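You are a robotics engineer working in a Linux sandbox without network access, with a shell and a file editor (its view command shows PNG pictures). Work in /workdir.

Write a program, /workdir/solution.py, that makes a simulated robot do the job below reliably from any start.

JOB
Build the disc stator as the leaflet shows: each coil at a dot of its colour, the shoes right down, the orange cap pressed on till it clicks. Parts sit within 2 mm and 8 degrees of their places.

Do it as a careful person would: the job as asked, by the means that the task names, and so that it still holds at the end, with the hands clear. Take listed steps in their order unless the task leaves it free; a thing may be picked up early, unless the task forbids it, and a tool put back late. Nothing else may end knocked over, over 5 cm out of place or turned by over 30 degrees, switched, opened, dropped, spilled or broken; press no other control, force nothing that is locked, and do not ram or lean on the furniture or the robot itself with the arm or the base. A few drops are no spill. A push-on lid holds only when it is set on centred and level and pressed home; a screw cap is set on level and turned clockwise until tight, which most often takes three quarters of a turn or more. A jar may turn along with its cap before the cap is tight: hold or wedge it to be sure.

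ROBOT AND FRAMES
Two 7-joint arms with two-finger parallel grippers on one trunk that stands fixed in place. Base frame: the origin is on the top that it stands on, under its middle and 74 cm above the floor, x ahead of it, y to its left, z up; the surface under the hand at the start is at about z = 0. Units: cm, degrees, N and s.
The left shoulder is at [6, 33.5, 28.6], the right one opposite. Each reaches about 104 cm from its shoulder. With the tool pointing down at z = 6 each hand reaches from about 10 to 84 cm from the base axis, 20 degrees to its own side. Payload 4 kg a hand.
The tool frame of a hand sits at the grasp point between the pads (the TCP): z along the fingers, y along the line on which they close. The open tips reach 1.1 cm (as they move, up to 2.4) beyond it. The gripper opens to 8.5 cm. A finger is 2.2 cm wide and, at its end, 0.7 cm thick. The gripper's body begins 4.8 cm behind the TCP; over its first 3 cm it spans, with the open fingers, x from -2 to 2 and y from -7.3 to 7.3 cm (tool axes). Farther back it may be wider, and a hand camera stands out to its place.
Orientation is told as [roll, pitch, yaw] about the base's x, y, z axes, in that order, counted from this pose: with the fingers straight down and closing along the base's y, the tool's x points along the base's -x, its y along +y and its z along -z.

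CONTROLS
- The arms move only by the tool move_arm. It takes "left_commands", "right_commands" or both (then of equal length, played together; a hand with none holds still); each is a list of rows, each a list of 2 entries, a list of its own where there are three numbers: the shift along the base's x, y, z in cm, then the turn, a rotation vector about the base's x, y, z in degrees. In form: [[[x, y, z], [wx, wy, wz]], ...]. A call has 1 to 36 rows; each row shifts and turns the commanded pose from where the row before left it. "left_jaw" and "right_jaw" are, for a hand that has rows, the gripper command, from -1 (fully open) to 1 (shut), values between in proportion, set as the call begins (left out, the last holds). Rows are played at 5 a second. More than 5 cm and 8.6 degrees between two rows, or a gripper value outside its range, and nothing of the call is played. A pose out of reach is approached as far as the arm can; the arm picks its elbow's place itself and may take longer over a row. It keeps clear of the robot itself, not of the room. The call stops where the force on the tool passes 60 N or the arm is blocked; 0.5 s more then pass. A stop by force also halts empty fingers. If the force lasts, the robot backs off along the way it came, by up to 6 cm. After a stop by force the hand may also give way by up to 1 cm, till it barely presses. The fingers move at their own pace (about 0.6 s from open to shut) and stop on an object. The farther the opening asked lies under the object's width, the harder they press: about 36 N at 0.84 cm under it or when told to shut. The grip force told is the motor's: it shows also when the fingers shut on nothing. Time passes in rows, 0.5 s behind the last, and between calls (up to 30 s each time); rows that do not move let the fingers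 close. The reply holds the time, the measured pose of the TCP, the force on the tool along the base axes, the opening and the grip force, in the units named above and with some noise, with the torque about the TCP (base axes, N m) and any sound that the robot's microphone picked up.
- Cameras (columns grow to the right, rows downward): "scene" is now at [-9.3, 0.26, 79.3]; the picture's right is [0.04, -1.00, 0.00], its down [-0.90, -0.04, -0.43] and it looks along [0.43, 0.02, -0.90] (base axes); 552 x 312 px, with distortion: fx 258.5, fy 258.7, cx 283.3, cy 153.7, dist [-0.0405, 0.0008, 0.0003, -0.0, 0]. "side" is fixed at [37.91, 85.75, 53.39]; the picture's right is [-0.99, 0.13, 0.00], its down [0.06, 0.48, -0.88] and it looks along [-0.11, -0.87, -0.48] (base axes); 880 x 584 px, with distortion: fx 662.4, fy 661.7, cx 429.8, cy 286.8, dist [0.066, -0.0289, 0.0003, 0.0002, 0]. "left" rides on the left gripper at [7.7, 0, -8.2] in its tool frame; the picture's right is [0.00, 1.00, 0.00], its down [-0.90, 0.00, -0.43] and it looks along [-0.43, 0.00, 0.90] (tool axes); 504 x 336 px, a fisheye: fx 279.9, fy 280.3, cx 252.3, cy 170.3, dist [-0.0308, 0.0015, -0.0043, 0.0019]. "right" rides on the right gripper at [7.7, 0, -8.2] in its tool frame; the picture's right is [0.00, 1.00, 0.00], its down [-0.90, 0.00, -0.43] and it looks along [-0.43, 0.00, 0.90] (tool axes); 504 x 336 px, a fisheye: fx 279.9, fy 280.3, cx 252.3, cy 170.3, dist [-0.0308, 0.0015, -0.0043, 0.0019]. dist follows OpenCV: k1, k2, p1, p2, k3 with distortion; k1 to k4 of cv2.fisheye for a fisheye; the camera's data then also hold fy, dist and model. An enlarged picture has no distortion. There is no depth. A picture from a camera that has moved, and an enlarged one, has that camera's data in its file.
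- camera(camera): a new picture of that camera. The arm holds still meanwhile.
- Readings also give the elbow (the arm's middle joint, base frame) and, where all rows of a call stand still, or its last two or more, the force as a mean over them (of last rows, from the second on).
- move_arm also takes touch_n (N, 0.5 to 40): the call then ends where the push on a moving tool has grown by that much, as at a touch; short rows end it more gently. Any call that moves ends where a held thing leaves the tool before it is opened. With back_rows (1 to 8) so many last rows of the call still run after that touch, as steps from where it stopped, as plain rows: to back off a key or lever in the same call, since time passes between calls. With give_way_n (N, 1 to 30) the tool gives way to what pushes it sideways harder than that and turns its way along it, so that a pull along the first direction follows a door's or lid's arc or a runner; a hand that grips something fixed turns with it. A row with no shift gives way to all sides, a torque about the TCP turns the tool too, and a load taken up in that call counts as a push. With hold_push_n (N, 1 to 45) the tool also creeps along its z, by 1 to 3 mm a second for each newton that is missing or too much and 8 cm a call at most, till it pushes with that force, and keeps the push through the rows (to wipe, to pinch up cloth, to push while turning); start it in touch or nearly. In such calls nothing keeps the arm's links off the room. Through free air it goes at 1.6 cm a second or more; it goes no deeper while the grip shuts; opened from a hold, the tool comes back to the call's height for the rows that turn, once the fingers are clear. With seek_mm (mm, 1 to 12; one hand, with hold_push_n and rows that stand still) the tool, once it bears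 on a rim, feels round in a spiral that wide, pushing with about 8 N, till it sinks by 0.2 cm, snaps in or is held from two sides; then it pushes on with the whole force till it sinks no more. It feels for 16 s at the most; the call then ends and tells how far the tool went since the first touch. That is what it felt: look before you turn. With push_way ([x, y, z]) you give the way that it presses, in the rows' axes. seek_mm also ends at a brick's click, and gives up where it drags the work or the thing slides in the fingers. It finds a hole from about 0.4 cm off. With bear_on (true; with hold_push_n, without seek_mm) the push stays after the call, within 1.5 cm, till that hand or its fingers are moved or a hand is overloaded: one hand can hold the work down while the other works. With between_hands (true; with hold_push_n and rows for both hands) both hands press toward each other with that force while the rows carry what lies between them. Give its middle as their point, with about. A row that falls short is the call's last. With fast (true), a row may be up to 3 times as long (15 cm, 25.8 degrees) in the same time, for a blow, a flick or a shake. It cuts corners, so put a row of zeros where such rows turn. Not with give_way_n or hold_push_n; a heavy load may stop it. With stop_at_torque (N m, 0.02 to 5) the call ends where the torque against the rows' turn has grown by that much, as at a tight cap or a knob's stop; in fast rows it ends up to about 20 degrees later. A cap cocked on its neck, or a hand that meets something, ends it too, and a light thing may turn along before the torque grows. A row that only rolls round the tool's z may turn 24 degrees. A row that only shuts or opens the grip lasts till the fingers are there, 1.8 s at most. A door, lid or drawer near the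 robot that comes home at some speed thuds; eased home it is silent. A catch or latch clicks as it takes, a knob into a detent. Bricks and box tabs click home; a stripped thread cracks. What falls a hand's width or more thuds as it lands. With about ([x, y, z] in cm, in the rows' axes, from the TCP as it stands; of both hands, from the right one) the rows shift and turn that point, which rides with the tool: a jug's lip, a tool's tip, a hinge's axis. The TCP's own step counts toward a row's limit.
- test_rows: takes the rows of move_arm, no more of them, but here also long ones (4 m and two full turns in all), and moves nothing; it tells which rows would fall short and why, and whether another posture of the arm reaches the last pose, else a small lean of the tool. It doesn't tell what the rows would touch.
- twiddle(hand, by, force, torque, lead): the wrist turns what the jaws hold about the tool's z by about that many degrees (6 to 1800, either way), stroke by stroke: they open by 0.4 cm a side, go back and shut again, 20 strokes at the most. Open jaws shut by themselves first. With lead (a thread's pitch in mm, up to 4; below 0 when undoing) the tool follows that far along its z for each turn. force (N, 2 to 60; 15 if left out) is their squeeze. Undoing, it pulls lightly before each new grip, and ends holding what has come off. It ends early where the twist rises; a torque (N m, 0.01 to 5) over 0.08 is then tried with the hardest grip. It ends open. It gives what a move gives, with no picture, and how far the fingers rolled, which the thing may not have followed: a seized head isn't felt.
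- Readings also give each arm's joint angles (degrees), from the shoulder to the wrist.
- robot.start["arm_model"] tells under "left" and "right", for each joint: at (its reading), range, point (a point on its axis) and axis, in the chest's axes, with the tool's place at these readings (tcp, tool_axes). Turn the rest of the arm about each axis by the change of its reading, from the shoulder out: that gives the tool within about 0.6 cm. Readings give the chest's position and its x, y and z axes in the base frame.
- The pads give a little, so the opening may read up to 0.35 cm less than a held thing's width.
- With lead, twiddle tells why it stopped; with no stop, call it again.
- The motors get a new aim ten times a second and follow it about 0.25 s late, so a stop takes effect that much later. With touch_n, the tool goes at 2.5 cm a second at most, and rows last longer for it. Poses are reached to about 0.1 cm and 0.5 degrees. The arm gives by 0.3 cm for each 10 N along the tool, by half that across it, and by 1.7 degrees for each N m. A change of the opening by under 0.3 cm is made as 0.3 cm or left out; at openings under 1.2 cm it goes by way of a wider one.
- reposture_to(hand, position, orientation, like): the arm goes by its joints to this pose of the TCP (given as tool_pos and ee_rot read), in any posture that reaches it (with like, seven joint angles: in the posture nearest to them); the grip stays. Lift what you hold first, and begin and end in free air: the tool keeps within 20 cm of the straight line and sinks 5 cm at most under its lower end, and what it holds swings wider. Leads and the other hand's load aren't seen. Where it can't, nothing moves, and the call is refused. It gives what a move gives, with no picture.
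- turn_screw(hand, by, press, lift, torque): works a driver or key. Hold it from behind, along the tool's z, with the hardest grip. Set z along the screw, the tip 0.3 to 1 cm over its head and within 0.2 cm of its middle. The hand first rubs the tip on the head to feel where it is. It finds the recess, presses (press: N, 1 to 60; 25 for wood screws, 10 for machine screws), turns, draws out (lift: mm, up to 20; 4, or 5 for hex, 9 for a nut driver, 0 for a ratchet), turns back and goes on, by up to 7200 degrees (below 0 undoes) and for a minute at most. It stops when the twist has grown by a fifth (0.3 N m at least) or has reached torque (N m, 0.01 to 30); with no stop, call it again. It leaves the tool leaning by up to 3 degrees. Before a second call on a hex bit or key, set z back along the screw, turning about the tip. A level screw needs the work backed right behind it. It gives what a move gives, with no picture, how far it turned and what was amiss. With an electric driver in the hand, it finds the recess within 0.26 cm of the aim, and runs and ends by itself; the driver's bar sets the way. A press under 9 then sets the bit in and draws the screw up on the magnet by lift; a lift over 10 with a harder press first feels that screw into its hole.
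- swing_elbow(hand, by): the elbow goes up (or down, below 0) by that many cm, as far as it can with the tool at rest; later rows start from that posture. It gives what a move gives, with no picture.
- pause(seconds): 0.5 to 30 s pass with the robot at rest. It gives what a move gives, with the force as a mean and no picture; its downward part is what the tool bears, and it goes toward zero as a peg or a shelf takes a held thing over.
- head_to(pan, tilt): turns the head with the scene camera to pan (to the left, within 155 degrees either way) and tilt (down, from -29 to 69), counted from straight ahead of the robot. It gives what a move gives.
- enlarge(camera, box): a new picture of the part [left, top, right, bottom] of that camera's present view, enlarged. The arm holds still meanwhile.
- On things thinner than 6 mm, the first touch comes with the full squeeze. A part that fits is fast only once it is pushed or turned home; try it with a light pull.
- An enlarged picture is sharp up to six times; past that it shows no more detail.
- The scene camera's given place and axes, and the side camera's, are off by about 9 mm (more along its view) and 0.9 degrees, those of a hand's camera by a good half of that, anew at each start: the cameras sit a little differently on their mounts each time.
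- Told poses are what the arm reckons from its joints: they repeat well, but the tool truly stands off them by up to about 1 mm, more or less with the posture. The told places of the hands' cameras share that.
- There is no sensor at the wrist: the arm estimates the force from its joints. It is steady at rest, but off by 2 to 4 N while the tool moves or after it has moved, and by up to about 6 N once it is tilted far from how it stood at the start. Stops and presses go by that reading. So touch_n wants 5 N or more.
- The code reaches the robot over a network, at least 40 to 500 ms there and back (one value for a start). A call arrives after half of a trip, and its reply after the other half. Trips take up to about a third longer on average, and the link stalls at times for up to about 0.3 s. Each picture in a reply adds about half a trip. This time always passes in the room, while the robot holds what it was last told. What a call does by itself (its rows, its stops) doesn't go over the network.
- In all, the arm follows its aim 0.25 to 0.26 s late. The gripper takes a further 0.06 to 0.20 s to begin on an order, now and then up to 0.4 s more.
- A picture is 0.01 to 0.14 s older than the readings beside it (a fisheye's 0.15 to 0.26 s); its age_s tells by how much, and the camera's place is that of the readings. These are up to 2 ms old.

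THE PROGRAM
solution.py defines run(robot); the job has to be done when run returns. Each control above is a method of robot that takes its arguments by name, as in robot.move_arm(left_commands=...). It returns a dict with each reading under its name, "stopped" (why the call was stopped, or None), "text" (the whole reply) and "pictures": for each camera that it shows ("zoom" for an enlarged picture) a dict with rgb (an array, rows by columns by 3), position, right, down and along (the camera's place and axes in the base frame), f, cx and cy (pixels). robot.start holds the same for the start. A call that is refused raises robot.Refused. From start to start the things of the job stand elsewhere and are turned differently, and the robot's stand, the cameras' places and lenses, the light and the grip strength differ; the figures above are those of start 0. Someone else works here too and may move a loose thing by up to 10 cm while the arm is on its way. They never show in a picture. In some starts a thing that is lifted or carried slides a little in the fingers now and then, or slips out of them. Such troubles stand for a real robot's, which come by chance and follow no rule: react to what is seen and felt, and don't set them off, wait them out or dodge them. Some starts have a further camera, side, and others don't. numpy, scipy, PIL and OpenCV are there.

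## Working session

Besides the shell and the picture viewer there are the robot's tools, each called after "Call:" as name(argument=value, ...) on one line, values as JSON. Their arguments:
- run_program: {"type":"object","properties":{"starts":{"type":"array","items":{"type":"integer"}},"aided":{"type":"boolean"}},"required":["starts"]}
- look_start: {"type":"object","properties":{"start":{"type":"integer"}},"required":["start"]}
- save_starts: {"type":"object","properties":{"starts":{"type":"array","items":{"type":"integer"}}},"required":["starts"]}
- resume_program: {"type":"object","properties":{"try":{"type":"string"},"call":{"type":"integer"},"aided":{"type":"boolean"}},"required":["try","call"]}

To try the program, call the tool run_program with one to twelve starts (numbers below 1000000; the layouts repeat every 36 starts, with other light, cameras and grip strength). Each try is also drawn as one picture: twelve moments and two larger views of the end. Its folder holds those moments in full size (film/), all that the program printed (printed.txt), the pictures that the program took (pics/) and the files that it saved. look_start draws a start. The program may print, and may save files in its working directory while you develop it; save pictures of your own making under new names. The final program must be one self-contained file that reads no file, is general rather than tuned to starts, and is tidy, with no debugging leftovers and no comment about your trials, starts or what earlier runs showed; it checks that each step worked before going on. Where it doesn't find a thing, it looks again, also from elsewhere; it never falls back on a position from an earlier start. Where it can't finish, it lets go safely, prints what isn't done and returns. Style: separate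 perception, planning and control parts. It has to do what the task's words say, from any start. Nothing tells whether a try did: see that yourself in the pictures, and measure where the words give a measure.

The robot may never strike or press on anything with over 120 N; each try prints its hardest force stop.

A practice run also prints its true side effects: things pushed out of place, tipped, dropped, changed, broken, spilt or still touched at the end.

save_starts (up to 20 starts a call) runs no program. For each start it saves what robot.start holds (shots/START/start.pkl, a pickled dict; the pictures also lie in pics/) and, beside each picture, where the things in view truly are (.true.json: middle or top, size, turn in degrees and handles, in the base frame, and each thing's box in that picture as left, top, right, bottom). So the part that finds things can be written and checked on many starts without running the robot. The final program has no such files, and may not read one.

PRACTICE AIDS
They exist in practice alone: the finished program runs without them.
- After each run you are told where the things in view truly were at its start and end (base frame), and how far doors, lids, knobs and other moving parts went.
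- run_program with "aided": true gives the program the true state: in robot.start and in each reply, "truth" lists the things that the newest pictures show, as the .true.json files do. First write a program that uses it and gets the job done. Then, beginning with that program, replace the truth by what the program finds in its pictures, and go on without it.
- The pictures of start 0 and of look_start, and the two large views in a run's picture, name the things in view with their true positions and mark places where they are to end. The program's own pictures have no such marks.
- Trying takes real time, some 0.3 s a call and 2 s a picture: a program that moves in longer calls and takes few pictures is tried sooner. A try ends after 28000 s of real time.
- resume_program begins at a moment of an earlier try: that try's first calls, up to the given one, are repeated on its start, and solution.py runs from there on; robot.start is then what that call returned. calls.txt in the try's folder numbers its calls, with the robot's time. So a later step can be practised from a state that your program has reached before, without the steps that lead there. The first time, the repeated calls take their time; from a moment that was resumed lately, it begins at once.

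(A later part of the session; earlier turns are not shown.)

```bash
cd /workdir && cat src/s4*
```

```text
# =============================================================================
# Planning: reach and clearance
# =============================================================================

JOINT_MARGIN = 4.0
FINGER_PLAY = 1.4       # how much wider than a part the fingers open to take it
TIGHT_PLAY = 0.55       # the same where there is little room
STEEPEST = 56           # the farthest that the tool leans
STAND_OFF = 4.0         # how far short of a grasp the hand takes its last look


class Linkage:
    """The kinematics of one arm, for many poses at a time."""

    def __init__(self, model, chest):
        self.limits = np.array(model["range"], float)
        self.axes = unit(np.array(model["axis"], float))
        self.points = np.vstack([model["point"], model["tcp"]]) + chest
        points, rotations = self.frames(-np.array([model["at"]]))
        self.points = points[0]
        self.axes = np.round([rotations[0, k] @ self.axes[k] for k in range(7)])
        self.flange = np.round(rotations[0, 6] @ np.transpose(model["tool_axes"]))
        self.signs = self.axes.sum(1)
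        self.upper, self.fore, self.hand = np.diff(self.points[1::2, 2])
        self.shoulder = np.array([*self.points[0, :2], self.points[1, 2]])

    def frames(self, joints):
        """The places of the joints and the tool, and the rotations of the links."""
        points, rotations = [np.tile(self.points[0], (len(joints), 1))], [np.eye(3)]
        for k in range(7):
            rotations.append(rotations[-1] @ turn(self.axes[k], joints[:, k]))
            points.append(points[-1] + rotations[-1] @ (self.points[k + 1] - self.points[k]))
        return np.stack(points, 1), np.stack(rotations[1:], 1)

    def wrists(self, poses):
        return poses[..., :3, 3] - self.hand * poses[..., :3, 2]

    def solve(self, poses):
        """The joint angles with the elbow up, and how far they keep from their limits."""
        wrists, joints = self.wrists(poses), np.zeros((len(poses), 7))
        aim = wrists - self.shoulder
        for _ in range(4):
            span = ((aim ** 2).sum(1) - self.upper ** 2 - self.fore ** 2) / (2 * self.upper * self.fore)
            elbow = np.arccos(np.clip(span, -1, 1))
            lift = np.arctan2(np.hypot(aim[:, 0], aim[:, 1]), aim[:, 2])
            lift -= np.arctan2(self.fore * np.sin(elbow), self.upper + self.fore * np.cos(elbow))
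            joints[:, [0, 1, 3]] = np.degrees([np.arctan2(aim[:, 1], aim[:, 0]), lift, elbow]).T
            joints[:, [0, 1, 3]] *= self.signs[[0, 1, 3]]
            points, rotations = self.frames(joints)
            miss = wrists - points[:, 5]
            aim = aim + np.clip(miss, -3, 3)
        rest = np.swapaxes(rotations[:, 3], 1, 2) @ poses[:, :3, :3] @ self.flange.T
        joints[:, 4:] = self.signs[4:] * np.degrees([
            np.arctan2(rest[:, 1, 2], rest[:, 0, 2]), np.arccos(np.clip(rest[:, 2, 2], -1, 1)),
            np.arctan2(rest[:, 2, 1], -rest[:, 2, 0])]).T
        margin = np.minimum(joints - self.limits[:, 0], self.limits[:, 1] - joints)
        margin[:, 3] = np.minimum(margin[:, 3], joints[:, 3] - 15)
        margin[:, 5] = np.minimum(margin[:, 5], joints[:, 5] - 10)
        return joints, np.where(np.linalg.norm(miss, axis=1) < 0.3, margin.min(1), -90)

    def swing(self, start, goal, rolls):
        """Poses from start to goal that go round the arm's base; rolls are the last joint's angles."""
        ends, share = np.array([start, goal]), np.linspace(0, 1, 30)
        out = (self.wrists(ends) - self.shoulder)[:, :2]
        bearings = np.degrees(np.arctan2(out[:, 1], out[:, 0]))
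        own = turn(Z, -bearings) @ ends[:, :3, :3] @ turn(Z, -self.signs[6] * np.asarray(rolls))
        bearing, radius, roll, height = (np.interp(share, (0, 1), v) for v in (
            bearings, np.linalg.norm(out, axis=1), rolls, ends[:, 2, 3]))
        rotations = turn(Z, bearing) @ spin(share[:, None] * spin_of(own[1] @ own[0].T)) @ own[0]
        rotations = rotations @ turn(Z, self.signs[6] * roll)
        positions = self.shoulder + turn(Z, bearing)[:, :, 0] * radius[:, None] + self.hand * rotations[:, :, 2]
        positions[:, 2] = height
        return make_pose(positions, rotations)


@dataclass
class Block:
    """An obstacle: a box about its pose, with its upright edges rounded."""
    pose: np.ndarray
    half: tuple
    rounding: float = 0.0
    berth: float = 0.0

    def __post_init__(self):
        self.size = np.linalg.norm(self.half) + self.berth

    def gaps(self, points):
        out = np.abs((points - self.pose[:3, 3]) @ self.pose[:3, :3]) - self.half
        level = out[..., :2] + self.rounding
        level = np.linalg.norm(np.maximum(level, 0), axis=-1) + np.minimum(level.max(-1), 0) - self.rounding
        outside = np.hypot(np.maximum(level, 0), np.maximum(out[..., 2], 0))
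        return outside + np.minimum(np.maximum(level, out[..., 2]), 0) - self.berth


def column(foot, head, radius, berth=1.5):
    foot, head = np.array(foot, float), np.array(head, float)
    rotation = Rotation.align_vectors([head - foot], [Z])[0].as_matrix()
    return Block(make_pose((foot + head) / 2, rotation), (radius, radius, np.linalg.norm(head - foot) / 2),
                 radius, berth)


def blocks_of(thing):
    if thing.shape is LEAFLET:
        return [Block(thing.pose @ flat_pose(0, 0, -6), (*LEAFLET.half, 6), berth=1.5)]
    blocks = []
    for prism in thing.shape.prisms:
        centre = prism.outline.mean(0)
        frame = flat_pose(0, 0, 0, np.degrees(np.arctan2(*centre[::-1])) if np.linalg.norm(centre) > 2 else 0)
        outline = placed(prism.outline, inverse(frame))
        half = np.ptp(outline, axis=0) / 2
        rounding = 0 if len(outline) == 4 else half.min() * (1 if np.isclose(*half) else 0.6)
        middle = flat_pose(*(outline.min(0) + half), (prism.top + prism.bottom) / 2)
        blocks.append(Block(thing.pose @ frame @ middle, (*(half + thing.doubt), (prism.top - prism.bottom) / 2),
                            rounding + thing.doubt))
    return blocks


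HEAD_MOUNT = [column((0, 0, 0), (0, 0, 5.5), 5.3), column((0, 0, 0), (-9, 0, 75), 2.3),
              Block(flat_pose(2.0, 0, 9.5), (5.3, 2.5, 2.3), berth=1.5)]


def load_balls(load):
    """Balls that cover a held thing, whose pose is given in the tool's frame."""
    corners = carry(load.pose, load.shape.corners)
    return np.column_stack([corners, np.zeros(len(corners))])[::max(1, len(corners) // 30) | 1]


class Space:
    """Where one arm may go among the given things."""

    def __init__(self, linkages, hand, things, shunned=()):
        self.linkage, self.shunned = linkages[hand], shunned
        self.trunk = HEAD_MOUNT + [column(arm.shoulder * (1, 1, 0), arm.shoulder + 6 * Z, 5.0)
                                   for arm in linkages.values()]
        self.trunk += [column(arm.shoulder, arm.shoulder + 45 * Z, 7.0) for name, arm in linkages.items()
                       if name != hand]
        self.blocks = self.trunk + [block for thing in things for block in blocks_of(thing)]

    def gaps(self, poses, balls, blocks=None):
        """How clear the balls keep in each pose, up to 4 cm: of the given blocks, or of the table and all."""
        centres = carry(poses, balls[:, :3])
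        gaps = centres[..., 2] - balls[:, 3] + (4 if blocks else 0)
        for block in blocks or self.blocks:
            near = np.linalg.norm(centres - block.pose[:3, 3], axis=-1) - balls[:, 3] < block.size + 4
            if near.any():
                gaps[near] = np.minimum(gaps[near], block.gaps(centres[near]) - balls[np.nonzero(near)[1], 3])
        return np.minimum(gaps.min(-1), 4)

    def costs(self, poses, balls, least=0.03, back=0.0):
        """How awkward each pose is, with the way back from it along the tool; infinite if it can't be."""
        costs = np.zeros(len(poses))
        for failed in self.shunned:
            near = np.linalg.norm(poses[:, :3, 3] - failed[:3, 3], axis=1) < 7
            costs += near * (10 + 40 * (np.linalg.norm(spin_of(poses[:, :3, :3] @ failed[:3, :3].T), axis=1) < 25))
        for pose in [poses] + [poses @ flat_pose(0, 0, -back * share) for share in (0.4, 1) if back]:
            margins = self.linkage.solve(pose)[1]
            costs[margins < JOINT_MARGIN] = np.inf
            open_ = np.isfinite(costs)
            gaps = self.gaps(pose[open_], balls)
            costs[open_] += np.where(gaps < least, np.inf, 0.5 * np.maximum(0, 20 - margins[open_]))
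            costs[open_] += 2 * np.maximum(0, 3 - self.gaps(pose[open_], balls, self.trunk))
        return costs

    def raised(self, way, balls, least, floor):
        """A way, lifted just as far as it takes to keep clear and above a floor; None if lifting does not help."""
        lifts = np.array([0, 0.7, 1.5, 2.5, 4, 6, 9, 13, 18, 24, 31])
        tried = shifted(way[:, None], lifts[:, None] * Z)
        free = self.gaps(tried.reshape(-1, 4, 4), balls).reshape(len(way), -1) > least
        if not free.any(1).all():
            return None
        needs = np.maximum(lifts[free.argmax(1)], floor - way[:, 2, 3])
        apart = np.linalg.norm(way[:, None, :2, 3] - way[:, :2, 3], axis=2)
        return shifted(way, np.outer((needs - np.maximum(apart - 2.5, 0)).max(1), Z))

    def route(self, start, roll, goal, balls, below=()):
        """A short and low way for the tool, as poses, that passes little over the things below; None if none is free."""
        direct = self.linkage.swing(start, goal, (roll, self.linkage.solve(goal[None])[0][0, 6]))
        tight = min(0.3, self.gaps(np.array([start, goal]), balls).min() - 0.1)
        arch = np.minimum(1, 1.6 * np.sin(np.linspace(0, np.pi, len(direct))))
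        aside = turn(Z, np.arange(0, 360, 45)) @ X

        def through(bulge, least, floor):
            way = self.raised(shifted(direct, np.outer(arch, bulge)), balls, least, floor)
            if way is None:
                return None
            poses = np.concatenate([straight(start, way[0], 4), way, straight(way[-1], goal, 4)])
            joints, margins = self.linkage.solve(poses[4:])
            smooth = margins[3:].min() > 0 and np.abs(np.diff(joints, axis=0)).max() < 60
            return poses if smooth and self.gaps(poses, balls).min() > tight - 0.1 else None

        def cost(poses):
            over = sum(np.linalg.norm(poses[:, :2, 3] - thing.middle[:2], axis=1) < thing.shape.radius + 2
                       for thing in below)
            return np.linalg.norm(np.diff(poses[:, :3, 3], axis=0), axis=1) @ (1 + 0.15 * poses[:, 2, 3] + 4 * over)[1:]

        groups = [[0 * Z], [*5 * aside, *12 * aside], 22 * aside]
        if below:
            groups[:2] = [groups[0] + groups[1]]
        for least, floor, bulges in itertools.product((1.2, tight), (0, 20, 36), groups):
            ways = [way for way in (through(bulge, least, floor) for bulge in bulges) if way is not None]
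            if ways:
                return min(ways, key=cost)
        return None

    def viewpoint(self, point, away, like, balls):
        """A pose from which the hand's camera sees a point from about above, turned nearly as like is."""
        leans = [np.eye(3)] + [turn(turn(Z, way) @ Y, lean) for lean in (12, 24, 36, 48) for way in range(0, 360, 30)]
        rotations = (np.array(leans)[:, None] @ turn(Z, np.arange(0, 360, 20)) @ TOOL_DOWN).reshape(-1, 3, 3)
        rotations = np.concatenate([like[None, :3, :3], rotations])
        sight = turn(Y, -12) @ Z
        poses = make_pose(point - rotations @ (CAMERA + away * sight), rotations)
        line = [(*(CAMERA + length * sight), -0.7) for length in np.arange(3, away - 6, 2.0)]
        costs = self.costs(poses, np.vstack([balls, line]), least=1.0)
        costs += np.degrees(np.arccos(np.clip(-(rotations @ sight)[:, 2], -1, 1)))
        costs += 0.15 * np.linalg.norm(spin_of(rotations @ like[:3, :3].T), axis=1)
        return poses[costs.argmin()] if np.isfinite(costs.min()) else None


def straight(start, goal, count):
    """Poses along the straight way from start to goal, without the start."""
    share = np.arange(1, count + 1)[:, None] / count
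    rotations = spin(share * spin_of(goal[:3, :3] @ start[:3, :3].T)) @ start[:3, :3]
    return make_pose(start[:3, 3] + share * (goal[:3, 3] - start[:3, 3]), rotations)


# =============================================================================
# Planning: grasps
# =============================================================================

@dataclass
class Plan:
    """Take a thing with a hand in a pose, and bring it to a goal: its seat, or a better place to lie."""
    hand: str
    grasp: np.ndarray
    width: float
    play: float
    goal: np.ndarray
    cost: float
    seats: bool


def taking_costs(space, grasps, width):
    """What each grasp costs, and how much wider than the thing the fingers can open for it."""
    roomy = space.costs(grasps, hand_balls(width + FINGER_PLAY), least=-0.02, back=STAND_OFF)
    costs, narrow = roomy.copy(), np.isinf(roomy)
    costs[narrow] = 25 + space.costs(grasps[narrow], hand_balls(width + TIGHT_PLAY), least=-0.08, back=STAND_OFF)
    return costs, np.where(narrow, TIGHT_PLAY, FINGER_PLAY)


def fitting_grasps(thing):
    """Grasps from above that leave room for the fingers in the stator: poses, width and leans.

    Only the disc is taken with a lean, as it may be too big to be set down on the way.
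    """
    shape = thing.shape
    width = 2 * shape.grip.outline[:, 0].max()
    ways = [(yaw, 0) for yaw in ((90, 270) if shape.period == 360 else range(0, 360, 15))]
    ways += itertools.product(range(30, 360, 60), (-21, -14, -7, 7, 14, 21) if shape is DISC else ())
    yaws, leans = np.transpose(ways)
    rotations = turn(Z, yaws) @ turn(Y, leans) @ TOOL_DOWN
    tips = np.outer(shape.pinch + 0.8 * HALF_FINGER * np.abs(rotations[:, 2, 0]), Z)
    return thing.pose @ make_pose(tips - finger_reach(width) * rotations[:, :, 2], rotations), width, np.abs(leans)


def contacts(outline, way):
    """The two points of an outline, as nearly opposite as can be, that jaws closing along a way press on."""
    points = along_outline(outline, 0.05)[0]
    across, aside = points @ way, points @ (way[1], -way[0])
    one, other = np.flatnonzero(across > across.max() - 0.01), np.flatnonzero(across < across.min() + 0.01)
    awry = np.abs(aside[one, None] - aside[other]) + 0.1 * np.abs(aside[one, None] + aside[other])
    first, second = np.unravel_index(awry.argmin(), awry.shape)
    return points[[one[first], other[second]]]


def leaning_grasps(thing):
    """All grasps across a thing, however it lies, as groups of: poses, width, costs."""
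    shape, tilt, axes = thing.shape, tilt_of(thing.pose), thing.pose[:3, :3]
    prism = shape.grip if tilt < 40 else shape.widest
    floor = carry(thing.pose, shape.corners)[:, 2].min()
    ways = turn(Z, (0, 90 - FLANK, 90, 90 + FLANK) if shape.period == 360 else range(0, 180, 15))[:, :, 0] @ axes.T
    if 8 < tilt < 172:
        ways = np.vstack([ways[np.abs(ways[:, 2]) < 0.25], unit(np.cross(axes[:, 2], Z))])
    lows = floor + np.array((shape.pinch, 0.5) if tilt < 8 else (0.1, 0.6, 1.2))
    for way in ways:
        ends = contacts(prism.outline, (way @ axes)[:2])
        ends = carry(thing.pose, np.insert(ends, 2, (prism.top + prism.bottom) / 2, axis=1))
        middle, width = np.maximum(ends.mean(0), (-np.inf, -np.inf, floor + 0.5)), (ends[0] - ends[1]) @ way
        awry = (ends[0] - ends[1] - width * way) / 2
        poses, costs = [], []
        for side, lean, room in itertools.product((1, -1), range(-STEEPEST, STEEPEST + 1, 7), middle[2] - lows):
            closing = side * unit(way * (1, 1, 0))
            rotation = turn(closing, lean) @ np.transpose([np.cross(closing, -Z), closing, -Z])
            sine, cosine = np.sin(np.radians(abs(lean))), np.cos(np.radians(lean))
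            spread = np.abs(awry @ rotation)
            inward = min(HALF_FINGER, max(0.55 * (room - 0.15) / max(sine, 0.01), 0.35 + spread[0]))
            depth = min(1.1, (room - inward * sine) / cosine)
            if depth > spread[2]:
                tip = middle + rotation @ ((HALF_FINGER - inward) * np.sign(rotation[2, 0]), 0, depth)
                poses.append(make_pose(tip - finger_reach(width) * rotation[:, 2], rotation))
                costs.append(0.4 * abs(lean) + 20 * max(0, 0.6 - min(depth - spread[2], inward - spread[0])))
        unsteady = 9 * abs((way @ axes)[1]) * (shape.period == 360) + 25 * np.linalg.norm(awry) + 60 * abs(way[2])
        if poses and width + FINGER_PLAY < 8.5:
            yield np.array(poses), width, np.array(costs) + unsteady


def rough_grasps(thing):
    """The same for grasps across its whole breadth, which may turn it, but find room more often."""
    corners = carry(thing.pose, thing.shape.corners)
    low, high = corners[:, 2].min(), corners[:, 2].max()
    sides, leans, shares = np.transpose(list(itertools.product((90, 270), range(-42, 43, 14), (0.15, 0.35, 0.6))))
    for yaw in range(0, 180, 20):
        way = turn(Z, yaw) @ X
        across = (corners - thing.middle) @ way
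        width, middle = np.ptp(across), thing.middle + way * (across.max() + across.min()) / 2
        rotations = turn(Z, yaw + sides) @ turn(Y, leans) @ TOOL_DOWN
        depths = np.minimum(middle[2] - low - shares * (high - low) - 0.8 * np.abs(rotations[:, 2, 0]), 1.0)
        if width + FINGER_PLAY < 8.5:
            poses = make_pose(middle + (depths - finger_reach(width))[:, None] * rotations[:, :, 2], rotations)
            yield poses, width, 80 + 5 * width + 0.4 * np.abs(leans) - 30 * depths


def plan_fitting(space, hand, thing, seats):
    """The best way to take an upright thing straight to one of its seats, or None."""
    if not thing.upright:
        return None
    grasps, width, leans = fitting_grasps(thing)
    taking, plays = taking_costs(space, grasps, width)
    taking += leans
    rolls = space.linkage.solve(grasps)[0][:, 6]
    plans = []
    for seat in seats if np.isfinite(taking).any() else ():
        setting = seat @ inverse(thing.pose) @ grasps
        joints, margins = space.linkage.solve(setting)
        costs = taking + space.costs(shifted(setting, 6 * Z), hand_balls(width)) + 1.5 * np.maximum(0, 20 - margins)
        costs += 0.02 * np.abs(joints[:, 6] - rolls)
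        costs += 0.5 * (distance(seat, thing.pose) - min(distance(other, thing.pose) for other in seats))
        costs[margins < JOINT_MARGIN] = np.inf
        best = costs.argmin()
        if costs[best] < np.inf:
            plans.append(Plan(hand, grasps[best], width, plays[best], seat, costs[best], True))
    return min(plans, key=lambda plan: plan.cost, default=None)


def righted(thing, grasp):
    """The most upright rotation in which a grasp can set a thing down; the tool's lean and its tilt then."""
    back = -grasp[:3, 2] @ thing.pose[:3, :3]
    rotation = turn(X, 180) if thing.shape.reversible and back[2] < 0 else np.eye(3)
    back = rotation @ back
    lean = np.degrees(np.arccos(np.clip(back[2], -1, 1)))
    if lean > STEEPEST + 1:
        return spin(unit(np.cross(back, Z)) * (lean - STEEPEST)) @ rotation, STEEPEST, lean - STEEPEST
    return rotation, lean, 0.0


def plan_laying(space, thing, grasp, width, spots, spot_costs):
    """The best pose on one of the spots in which a grasp can set a thing down, upright if possible, and its cost."""
    rotations = turn(Z, np.arange(0, 360, 20)) @ righted(thing, grasp)[0]
    goals = np.concatenate([thing.shape.lying(rotations, *spot[:2]) for spot in spots])
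    setting = goals @ inverse(thing.pose) @ grasp
    costs = np.repeat(spot_costs, len(rotations))
    costs += space.costs(setting, hand_balls(width + FINGER_PLAY), least=0.1, back=STAND_OFF)
    costs += 0.02 * np.abs(space.linkage.solve(setting)[0] - space.linkage.solve(grasp[None])[0])[:, 6]
    return goals[costs.argmin()], costs.min()


def plan_shifting(space, hand, thing, spots, spot_costs):
    """The best way to take a thing, however it lies, and set it down on one of the spots."""
    options = []
    for grasps, width, costs in itertools.chain(leaning_grasps(thing), rough_grasps(thing)):
        if sum(option[0] < costs.min() for option in options) > 20:
            continue
        taking, plays = taking_costs(space, grasps, width)
        for k in np.flatnonzero(taking < np.inf):
            _, lean, tilt = righted(thing, grasps[k])
            cost = costs[k] + taking[k] + 0.3 * lean + (40 + 2 * tilt) * (tilt > 0)
            options.append((cost, grasps[k], width, plays[k]))
    best = None
    for cost, grasp, width, play in sorted(options, key=lambda option: option[0])[:150]:
        if best and best.cost <= cost + spot_costs.min() + 1:
            break
        goal, laying = plan_laying(space, thing, grasp, width, spots, spot_costs)
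        if cost + laying < (best.cost if best else np.inf):
            best = Plan(hand, grasp, width, play, goal, cost + laying, False)
    return best
```

```bash
cd /workdir && cat src/s5*
```

```text
# =============================================================================
# Control
# =============================================================================

PARKING_HEIGHT = 41.0
HIGH_ROAD = 38.0        # above everything on the bench
TOUCH = 7.0


class Setback(Exception):
    """A step that did not work, and may be tried anew."""


class Failure(Exception):
    """The job cannot be finished."""


class Dropped(Setback):
    def __init__(self, thing):
        super().__init__(f"the {thing.shape.name} slipped out of the fingers")
        self.thing = thing


def jaw_for(opening):
    return float(np.clip(1 - opening / 4.25, -1, 1))


def rows_along(start, poses, step, swivel=8.0):
    """Rows for move_arm that lead from start through the poses, at an even pace."""
    poses = np.concatenate([start[None], poses])
    turns = spin_of(poses[1:, :3, :3] @ np.swapaxes(poses[:-1, :3, :3], 1, 2))
    shifts = np.diff(poses[:, :3, 3], axis=0)
    lengths = np.maximum(np.linalg.norm(shifts, axis=1) / step, np.linalg.norm(turns, axis=1) / swivel)
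    marks = np.concatenate([[0], np.cumsum(lengths + 1e-6)])
    at = np.linspace(0, marks[-1], max(1, int(np.ceil(marks[-1] - 0.01))) + 1)
    k = np.clip(np.searchsorted(marks, at) - 1, 0, len(lengths) - 1)
    share = ((at - marks[k]) / np.diff(marks)[k])[:, None]
    positions, rotations = poses[k, :3, 3] + share * shifts[k], spin(share * turns[k]) @ poses[k, :3, :3]
    return np.stack([np.diff(positions, axis=0), spin_of(rotations[1:] @ np.swapaxes(rotations[:-1], 1, 2))], 1)


class Body:
    """The robot's controls, told in poses and views."""

    def __init__(self, robot):
        self.robot, self.reading = robot, dict(robot.start)
        chest = np.array(robot.start["chest position"])
        self.linkages = {hand: Linkage(robot.start["arm_model"][hand], chest) for hand in HANDS}
        self.clicks = 0         # how often something was heard to snap in
        self.mounts = {}        # how each hand's camera sits off its told place
        self.tints = {camera: tint_of(picture) for camera, picture in robot.start["pictures"].items()}
        self.hand_pictures = {hand: (self.tool(hand), robot.start["pictures"][hand]) for hand in HANDS}

    def call(self, control, **arguments):
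        try:
            reply = getattr(self.robot, control)(**arguments)
        except self.robot.Refused as refusal:
            raise Setback(f"{control} was refused: {refusal}") from refusal
        self.reading.update(reply)
        self.clicks += any(line.startswith("heard") and ("snap" in line or "click" in line)
                           for line in reply["text"].splitlines())
        return reply

    def tool(self, hand):
        rotation = Rotation.from_euler("xyz", self.reading[f"{hand}_ee_rot"], degrees=True).as_matrix()
        return make_pose(self.reading[f"{hand}_tool_pos"], rotation @ TOOL_DOWN)

    def joints(self, hand):
        return np.array(self.reading[f"{hand}_joint angles"])

    def opening(self, hand):
        return self.reading[f"{hand}_opening"]

    def play(self, hand, rows, opening=None, **options):
        """Plays rows, and tells why they stopped, if they did."""
        if opening is not None:
            options[f"{hand}_jaw"] = jaw_for(opening)
        for part in np.array_split(rows, -(-len(rows) // 36)):
            stopped = self.call("move_arm", **{f"{hand}_commands": part.tolist()}, **options)["stopped"]
            if stopped:
                return stopped
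        return None

    def follow(self, hand, poses, step=4.0, settle=0, **options):
        rows = rows_along(self.tool(hand), np.reshape(poses, (-1, 4, 4)), step)
        return self.play(hand, np.concatenate([rows, np.zeros((settle, 2, 3))]), **options)

    def stay(self, hand, rows=1, **options):
        return self.play(hand, np.zeros((rows, 2, 3)), **options)

    def reposture(self, hand, pose):
        angles = Rotation.from_matrix(pose[:3, :3] @ TOOL_DOWN).as_euler("xyz", degrees=True)
        like = self.linkages[hand].solve(pose[None])[0][0]
        self.call("reposture_to", hand=hand, position=pose[:3, 3].tolist(), orientation=angles.tolist(),
                  like=like.tolist())

    def at(self, hand, pose, within=0.6):
        tool = self.tool(hand)
        return np.linalg.norm(tool[:3, 3] - pose[:3, 3]) < within and angle_between(tool, pose) < 5 * within

    def picture(self, camera, box=None):
        if box is None:
            return self.call("camera", camera=camera)["pictures"][camera]
        return self.call("enlarge", camera=camera, box=[int(v) for v in box])["pictures"]["zoom"]

    def hand_view(self, hand, points, margin):
        """What a hand's camera sees, enlarged to the given points and a margin round them."""
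        tool, tint = self.tool(hand), self.tints[hand]
        correction = tool @ self.mounts.get(hand, np.eye(4)) @ inverse(tool)
        first_tool, first_picture = self.hand_pictures[hand]
        whole = View(first_picture, tint, correction @ tool @ inverse(first_tool))
        pixels, away = whole.project(points), np.linalg.norm(points - whole.eye, axis=1).mean()
        half = np.minimum(max(45, np.ptp(pixels, axis=0).max() / 2 + margin * whole.focal[0] / away), whole.size / 2)
        centre = np.clip((pixels.min(0) + pixels.max(0)) / 2, half, whole.size - half)
        picture = self.picture(hand, [*(centre - half), *(centre + half)])
        return View(picture, tint, correction, tool, fingers(tool, self.opening(hand)), away)


class Mover:
    """Moves one arm at a time over the bench, while the other is parked."""

    def __init__(self, body, bench):
        self.body, self.bench = body, bench
        self.hand = None        # the arm that is out
        self.load = None        # what it holds, in the tool's frame
        self.grip = 0.0         # the opening at which it took that
        self.shunned = {hand: [] for hand in HANDS}     # poses that did not work out

    @property
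    def tool(self):
        return self.body.tool(self.hand)

    def space(self, hand, but=()):
        things = [thing for thing in self.bench.obstacles() if thing not in but]
        return Space(self.body.linkages, hand, things, self.shunned[hand])

    def give_up(self, pose, why):
        self.shunned[self.hand].append(pose)
        raise Setback(why)

    def poised(self, hand, bearing, radius, roll):
        """A pose high above the bench, with the fingers down and the last joint near an angle."""
        linkage = self.body.linkages[hand]
        position = linkage.shoulder * (1, 1, 0) + turn(Z, bearing) @ (radius, 0, PARKING_HEIGHT)
        yaw = bearing + 180 - linkage.signs[6] * np.clip(roll, -140, 140)
        return make_pose(position, turn(Z, yaw) @ TOOL_DOWN)

    def parking_pose(self, hand):
        return self.poised(hand, 95 if hand == "left" else -95, 30, self.body.joints(hand)[6])

    def unfold(self):
        """Parks both arms from the start, with their elbows up."""
        for hand in HANDS:
            tool = self.body.tool(hand)
            self.body.follow(hand, shifted(tool, Z * max(0, PARKING_HEIGHT - tool[2, 3])))
        for hand in HANDS:
            self.body.reposture(hand, self.parking_pose(hand))

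    def park(self):
        if self.hand:
            self.travel(self.parking_pose(self.hand))
        self.hand = None

    def use(self, hand):
        if hand != self.hand:
            self.park()
            self.hand = hand

    def travel(self, goal, opening=None):
        """Brings the tool to a pose, round whatever is in the way; if need be by way of a fresh posture."""
        if opening is not None and abs(opening - self.body.opening(self.hand)) < 0.3:
            opening = None
        if not self.drive(goal, opening):
            if not self.drive(self.high_over(self.tool)):
                self.lift(max(0, HIGH_ROAD - self.tool[2, 3]), 4.0)
            self.body.reposture(self.hand, self.high_over(goal))
            self.check_load()
            if not self.drive(goal, opening):
                self.give_up(goal, "the arm did not reach its pose")

    def high_over(self, pose):
        """An easy pose high up, toward a given one."""
        linkage = self.body.linkages[self.hand]
        out = (pose[:3, 3] - linkage.shoulder) * (1, 1, 0)
        bearing = np.clip(np.degrees(np.arctan2(out[1], out[0])), *((-60, 95) if self.hand == "left" else (-95, 60)))
        return self.poised(self.hand, bearing, 38, linkage.solve(pose[None])[0][0, 6])

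    def drive(self, goal, opening=None):
        """Follows a free way to a pose, and tells whether it got there."""
        body, hand = self.body, self.hand
        balls = hand_balls(max(body.opening(hand), opening or 0))
        if self.load:
            balls = np.vstack([balls, load_balls(self.load)])
        below = [thing for thing in (self.bench.yoke, self.bench.tray) if thing and self.load]
        route = self.space(hand).route(self.tool, body.joints(hand)[6], goal, balls, below)
        if route is None:
            return False
        body.follow(hand, route, step=3.5 if self.load else 4.8, settle=1, opening=opening)
        self.check_load()
        return body.at(hand, goal)

    def slide(self, goal, step=2.5, opening=None):
        """A short straight move through free air."""
        self.body.follow(self.hand, goal, step=step, settle=1, opening=opening)
        self.check_load()
        if not self.body.at(self.hand, goal):
            self.give_up(goal, "the arm did not reach its pose")

    def feel(self, *legs):
        """Moves through legs of (pose, step), and tells whether it touched something on the way."""
        starts = [self.tool] + [pose for pose, _ in legs]
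        rows = np.concatenate([rows_along(start, pose[None], step) for start, (pose, step) in zip(starts, legs)])
        touched = self.body.play(self.hand, rows, touch_n=TOUCH)
        self.check_load()
        return touched is not None

    def back_off(self, length):
        self.body.follow(self.hand, self.tool @ flat_pose(0, 0, -length), step=1.5)

    def lift(self, height, step=1.5):
        self.body.follow(self.hand, shifted(self.tool, height * Z), step=step)
        self.check_load()

    def take(self, thing, grasp, width, play):
        """Goes down round a thing from the stand-off, and shuts the fingers on it."""
        self.feel((grasp @ flat_pose(0, 0, -0.6), 0.45), (grasp, 0.3))
        if not self.body.at(self.hand, grasp, 0.3):
            self.back_off(STAND_OFF)
            self.give_up(grasp, f"the fingers met something on the way to the {thing.shape.name}")
        self.body.stay(self.hand, opening=max(0, width - 1.5))
        if not -0.55 < self.body.opening(self.hand) - width < 0.3:
            self.let_go(width + play)
            self.back_off(STAND_OFF)
            self.give_up(grasp, f"the fingers did not shut on the {thing.shape.name}")
        pose = inverse(self.tool) @ thing.pose
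        off_centre = (inverse(grasp) @ thing.pose)[1, 3] - pose[1, 3]
        self.load, self.grip = Thing(thing.shape, shifted(pose, off_centre * Y)), self.body.opening(self.hand)

    def pull_out(self, height):
        """Lifts what was just taken; a grasp that fails to do so is not chosen again."""
        grasp = self.tool
        try:
            self.lift(height)
        except Dropped:
            self.shunned[self.hand].append(grasp)
            raise

    def forgive(self):
        self.shunned = {hand: [] for hand in HANDS}

    def press(self, force):
        self.body.stay(self.hand, 5, hold_push_n=force)

    def wiggle(self):
        """Feels round for the way in, with a light push."""
        self.body.stay(self.hand, 3, hold_push_n=10, seek_mm=2, push_way=[0, 0, -1])
        self.check_load()

    def check_load(self):
        if self.load and self.body.opening(self.hand) < self.grip - 0.9:
            lost, self.load = Thing(self.load.shape, self.tool @ self.load.pose), None
            raise Dropped(lost)

    def let_go(self, opening):
        self.body.stay(self.hand, opening=opening)
        self.load = None
```

```bash
cd /workdir && cat src/s7*
```

```text
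# =============================================================================
# Looking
# =============================================================================

PLAUSIBLE = 0.34        # the least score at which a sighting is taken in
# Where a hand's camera is calibrated: its turn, how far from the yoke, how far beside it.
STATIONS = ((130, 24, (0, 0)), (45, 17, (-4, 3)), (-45, 23, (-3, -4)), (-130, 16, (0, 0)),
            (-90, 27, (0, 0)), (0, 20, (0, 0)), (90, 21, (0, 0)))


class Scout:
    """Takes pictures and keeps the bench up to date with them."""

    def __init__(self, body, bench, mover):
        self.body, self.bench, self.mover = body, bench, mover

    def use(self, hand):
        """Brings an arm out, with its camera calibrated."""
        self.mover.use(hand)
        if hand not in self.body.mounts:
            self.calibrate()

    def overview(self, pan, tilt):
        self.body.call("head_to", pan=float(pan), tilt=float(tilt))
        return self.body.picture("scene")

    def find_fixtures(self):
        """Finds the nest, the leaflet and the tray with the head's camera."""
        bench = self.bench
        for pan, tilt in ((0, 55), (40, 55), (-40, 55), (0, 40), (80, 60), (-80, 60)):
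            view = View(self.overview(pan, tilt), self.body.tints["scene"])
            centre = view.on_level(view.size * (0.5, 0.65), 0)
            nests = [nest for nest in sightings(view, NEST, centre, 50) if nest.score > 0.6]
            if nests:
                break
        else:
            raise Failure("the nest with the yoke was not found")
        bench.nest = Thing(NEST, nests[0].levelled([0]))
        bench.yoke = Thing(YOKE, bench.nest.pose)
        bench.leaflet = find_leaflet(view, bench.nest)
        self.find_tray(view, bench.nest.middle, 42, 0.5)

    def find_tray(self, view, centre, radius, doubt):
        bench = self.bench
        for tray in sightings(view, TRAY, centre, radius, [bench.leaflet]):
            least = bench.tray.score - 0.2 * bench.tray.doubt if bench.tray else 0.4
            if tray.score > least and distance(tray.pose, bench.nest.pose) > 12:
                bench.tray = Thing(TRAY, tray.levelled([0]), tray.score, doubt)

    def survey(self, shapes, pan=0):
        """Looks over the bench for loose parts, in enlarged pictures of the head's camera."""
        bench, centre = self.bench, self.bench.nest.middle
        self.mover.park()
        picture = self.overview(0.5 * np.degrees(np.arctan2(centre[1], centre[0])) + pan, 55)
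        tint = self.body.tints["scene"]
        nests = [nest for nest in matches(View(picture, tint), NEST, centre, 5) if nest.score > 0.5]
        correction = make_pose((centre - nests[0].middle) * (1, 1, 0) if nests else (0, 0, 0))
        whole, cover = View(picture, tint, correction), [bench.leaflet, bench.nest, Thing(COVER, bench.yoke.pose)]
        found = sightings(whole, DISC, centre, 45, cover)[:1] if DISC in shapes else []
        cover += found
        places = centre + grid(WORK_RADIUS, 4)
        for box in tiles(whole.project(places[whole.clear(places, cover)]), whole.size):
            view = View(self.body.picture("scene", box), tint, correction)
            corners = view.on_level(view.size * np.array([(0, 0), (0, 1), (1, 0), (1, 1)]), 0)
            middle = corners.mean(0)
            radius = min(40, np.linalg.norm(corners - middle, axis=1).max())
            for shape in shapes:
                if shape is not DISC:
                    found += sightings(view, shape, middle, radius, cover, 8 if shape is SHOE else 3,
                                       shape.rests if shape is SHOE or bench.built else None)
        bench.note([thing for thing in found
                    if thing.score > PLAUSIBLE and distance(thing.middle, centre) < WORK_RADIUS], 0.6)

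    def viewpoint(self, hand, point, away, like=None, but=()):
        like = self.body.tool(hand) if like is None else like
        return self.mover.space(hand, but).viewpoint(point, away, like, hand_balls(8.5))

    def look_at(self, point, away, like=None, opening=None, hands=HANDS):
        """Brings a hand's camera over a point, if it can with the arm that is out, or the first one named."""
        first = hands[0] if len(hands) == 1 else self.mover.hand
        for hand in sorted(hands, key=lambda hand: (hand != first, distance(self.body.linkages[hand].shoulder, point))):
            for length in (away, away + 8):
                pose = self.viewpoint(hand, point, length, like)
                if pose is not None:
                    if hand != self.mover.hand:
                        self.use(hand)
                    return self.mover.travel(pose, opening)
        raise Setback("a place is out of the hand cameras' reach")

    def view_of(self, point, margin):
        """The hand camera's view round a point, for finding loose parts in."""
        bench = self.bench
        view = self.body.hand_view(self.mover.hand, point[None], margin)
        if distance(point, bench.yoke.pose) < 11:
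            yoke = fit([view], bench.yoke, NESTED, bench.stator())
            view.backdrop = Backdrop(view, [yoke, *(Thing(part.shape, yoke.pose @ part.pose) for part in bench.built)])
        return view

    def scan(self, shapes, point, twist=0, radius=14):
        """Looks for parts on the table round a point with a hand's camera, turned by twist from how it stands."""
        bench = self.bench
        like = make_pose(rotation=turn(Z, twist)) @ self.mover.tool if twist and self.mover.hand else None
        self.look_at(point * (1, 1, 0), 27, like, 8.5)
        view = self.body.hand_view(self.mover.hand, point[None] * (1, 1, 0), radius + 2)
        if SHOE in shapes and (not bench.tray or bench.tray.doubt > 0.1):
            self.find_tray(view, point, radius, 0.1)
        cover = [bench.leaflet, Thing(COVER, bench.yoke.pose)]
        for shape in shapes:
            found = sightings(view, shape, point, radius, cover, 9 if shape is SHOE else 4, shape.rests)
            if twist and len(bench.known([shape])) < bench.missing(shape):
                found += sightings(view, shape, point, radius, cover, 3, shape.leanings, PROPPED)
            bench.note([thing for thing in found if thing.score > PLAUSIBLE], 0.3)

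    def scan_stator(self, shapes, twist=0):
        """Looks for parts that lie on the stator but are not built in."""
        bench, centre = self.bench, self.bench.yoke.middle
        like = make_pose(rotation=turn(Z, twist)) @ self.mover.tool if self.mover.hand else None
        self.look_at(centre, 24, like, 8.5)
        view = self.view_of(centre, 11)
        for shape in shapes:
            places, reach = ([centre], 9) if shape is DISC else (blobs(view, shape, centre, 10, (), 9, 3.0), 2)
            places = [place for place in places
                      if all(part.shape is not shape or distance(part.middle, place) > 1 for part in bench.stator())]
            found = sum((self.identify(view, shape, place, reach)[:1] for place in places[:5]), [])
            bench.note([thing for thing in found if thing.score > PLAUSIBLE], 0.3)

    def identify(self, view, shape, point, reach):
        """Ways in which a loose part may lie near a point, the best first."""
        bench, found = self.bench, []
        floors, stator = bench.floors(shape, point), bench.stator()
        for rests, slack in ((shape.rests, LOOSE if bench.on_stator(point) else RESTING), (shape.leanings, PROPPED)):
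            found += [thing for thing in matches(view, shape, point, reach, stator, floors, rests, slack)
                      if all(np.linalg.norm(part.middle - thing.middle) > 1 for part in stator if part.shape is shape)]
            if any(thing.convincing for thing in found):
                break
        return sorted(found, key=credit, reverse=True)

    def look_for(self, thing):
        """Looks for a part near where it was last seen or held."""
        bench, shapes = self.bench, [thing.shape]
        before = [known.middle for known in bench.known(shapes)]
        for twist in (0, 120):
            if distance(thing.middle, bench.yoke.pose) < 14:
                self.scan_stator(shapes, twist)
            self.scan(shapes, thing.middle, twist)
            if any(known.score > 0.45 and all(distance(known.middle, old) > 2 for old in before)
                   for known in bench.known(shapes)):
                return

    def search(self, shapes):
        """Looks farther and farther afield till a part of one of these shapes is known."""
        bench = self.bench

        def round_about(centre, reach, twist=0):
            places = centre + grid(reach, 17)
            places = places[np.argsort(np.linalg.norm(places - centre, axis=1))]
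            return [partial(self.scan, shapes, place, twist) for place in places]

        looks = round_about(bench.tray.middle, 26) if SHOE in shapes and bench.tray else []
        looks += [partial(self.survey, shapes, pan) for pan in (0, 35, -35)]
        looks += [partial(self.scan_stator, shapes), *round_about(bench.yoke.middle, 52), bench.refuted.clear]
        looks += [partial(self.scan_stator, shapes, 120), *round_about(bench.yoke.middle + (8, 8, 0), 52, 90)]
        for look in looks:
            if bench.known(shapes):
                return
            with contextlib.suppress(Setback):
                look()
        if not bench.known(shapes):
            raise Failure(f"no {' or '.join(shape.name for shape in shapes)} was found")

    def calibrate(self):
        """Measures the yoke from several sides, and with it how the hand's camera is mounted."""
        body, bench, hand = self.body, self.bench, self.mover.hand
        linkage, centre = body.linkages[hand], bench.yoke.middle
        out = centre - linkage.shoulder
        bearing = np.degrees(np.arctan2(out[1], out[0])) + 180
        way = -linkage.signs[6] * np.sign(body.joints(hand)[6])
        views, yokes = [], []
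        for yaw, away, aside in STATIONS:
            like = make_pose(rotation=turn(Z, bearing + way * yaw) @ TOOL_DOWN)
            self.look_at(centre - like[:3, :2] @ aside, away, like, 8.5, [hand])
            view = body.hand_view(hand, carry(flat_pose(*centre[:2]), YOKE.corners), 1 if views else 3)
            found = matches(view, YOKE, centre, 2 if views else 4, floors=(-1.6, -0.8, 0, 0.8, 1.6), slack=UNSURE)
            best = max(found, key=lambda yoke: yoke.score, default=None)
            if best and best.score > 0.65:
                views.append(view)
                yokes.append(best)
                centre = best.middle
            if len(views) == 4:
                break
        if len(views) < 3:
            raise Setback("the yoke could not be measured")
        mount, pose = calibrate(views, yokes)
        body.mounts[hand] = mount
        if bench.dots is None:
            shift = (pose[:3, 3] - bench.nest.pose[:3, 3]) * (1, 1, 0)
            for thing in bench.obstacles():
                thing.pose = shifted(thing.pose, shift)
            bench.yoke.pose = pose
            for view in views:
                view.pose = view.tool @ mount @ inverse(view.tool) @ view.told
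            bench.dots = dot_colours(views, bench.yoke)

    def inspect(self, thing, like=None, hands=HANDS):
        """Looks closely at a loose part and its neighbours: the view, and the ways in which it may lie."""
        bench, shape = self.bench, thing.shape
        self.look_at(thing.middle, 15 + 1.5 * shape.radius, like, hands=hands)
        view = self.view_of(thing.middle, shape.radius + 6)
        found = self.identify(view, shape, thing.middle, 2.5)
        if not found or found[0].score < PLAUSIBLE:
            bench.refute(thing)
            if thing.score > 0.5:
                bench.lost.append(thing)
            raise Setback(f"the {shape.name} is not where it was")
        thing.pose, thing.score, thing.doubt = bench.resting(found[0]), found[0].score, 0
        for other in bench.loose:
            if other.doubt and distance(other.middle, thing.middle) < 7.5 and view.shows(other.middle, 30):
                seen = matches(view, other.shape, other.middle, 1.5, floors=bench.floors(other.shape, other.middle)[:1])
                if seen and seen[0].score > 0.5:
                    other.pose, other.doubt = bench.resting(seen[0]), 0.1
        return view, [option for option in found[:8] if credit(option) > 0.4 * credit(found[0])]

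    def confirm(self, thing, first, options):
        """Settles a part's pose with a second view."""
        bench, shape = self.bench, thing.shape
        view = self.view_of(thing.middle, shape.radius + 3)

        def best_of(things):
            views, stator = [first, view], bench.stator()
            return max((judged(views, fit(views, option, slack, stator, reach=0.4), stator) for option in things
                        for slack in [PROPPED] + [STANDING] * bool(option.upright)), key=credit)

        best = best_of(options)
        if not best.convincing:
            best = best_of([best, *self.identify(view, shape, thing.middle, 2)[:6]])
        if best.score < 0.28:
            raise Setback(f"the {shape.name} does not lie as it seemed to")
        close = fit([view], Thing(shape, bench.resting(best)), RESTING, bench.stator(), reach=0.4)
        thing.pose, thing.score = bench.resting(close if close.score > best.score - 0.15 else best), best.score

    def measure_load(self, points=np.zeros((0, 3))):
        """Measures how the held part sits in the fingers, in a picture that shows the points too."""
        mover, tool = self.mover, self.mover.tool
        part = Thing(mover.load.shape, tool @ mover.load.pose)
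        view = self.body.hand_view(mover.hand, np.vstack([points, carry(part.pose, part.shape.corners)]), 0.8)
        part = refit(view, part)
        if part.score > 0.3:
            mover.load = Thing(part.shape, inverse(tool) @ part.pose, part.score)
        return view, part

    def measure_yoke(self, view, others=()):
        """Brings the yoke's pose up to date, as it can turn and shift a little in its nest."""
        bench, best = self.bench, None
        last = flat_pose(*bench.yoke.pose[:2, 3], 0, yaw_of(bench.yoke.pose))
        for x, y, yaw in ((0, 0, 0), (0, 0, 3), (0, 0, -3), (0.35, 0, 0), (-0.35, 0, 0), (0, 0.35, 0), (0, -0.35, 0),
                          (0, 0, 7), (0, 0, -7)):
            yoke = fit([view], Thing(YOKE, last @ flat_pose(x, y, 0, yaw)), NESTED, [*others, *bench.stator()])
            if best is None or yoke.score > best.score + 0.05:
                best = yoke
            if best.score > 0.7:
                break
        if best.score > 0.3:
            bench.yoke.pose = flat_pose(*best.pose[:3, 3], yaw_of(best.pose))

    def measure_hover(self, seat):
        """Measures the held part and the yoke under it in one picture."""
        yoke = self.bench.yoke
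        rim = carry(yoke.pose, YOKE.corners)
        near = np.linalg.norm(rim - (yoke.pose @ seat)[:3, 3], axis=1) < 9
        view, part = self.measure_load(rim[near & ((rim - yoke.middle) @ self.mover.tool[:3, 0] > -2)])
        self.measure_yoke(view, [part])

    def measure_seated(self, shape, seat):
        """A part as it shows at its seat, from where the hand is."""
        bench = self.bench
        view = self.body.hand_view(self.mover.hand, carry(bench.yoke.pose, YOKE.corners), 0.5)
        self.measure_yoke(view, [Thing(shape, bench.yoke.pose @ seat)])
        others = [bench.yoke, *bench.stator()]
        tries = [Thing(shape, shifted(bench.yoke.pose @ seat, height * Z)) for height in (0, 0.6, 1.2, 2.0)]
        found = [judged([view], fit([view], thing, (0.15, 0.15, 0.5, 2, 2, 3), others), others) for thing in tries]
        return max(found, key=lambda thing: thing.score)
```

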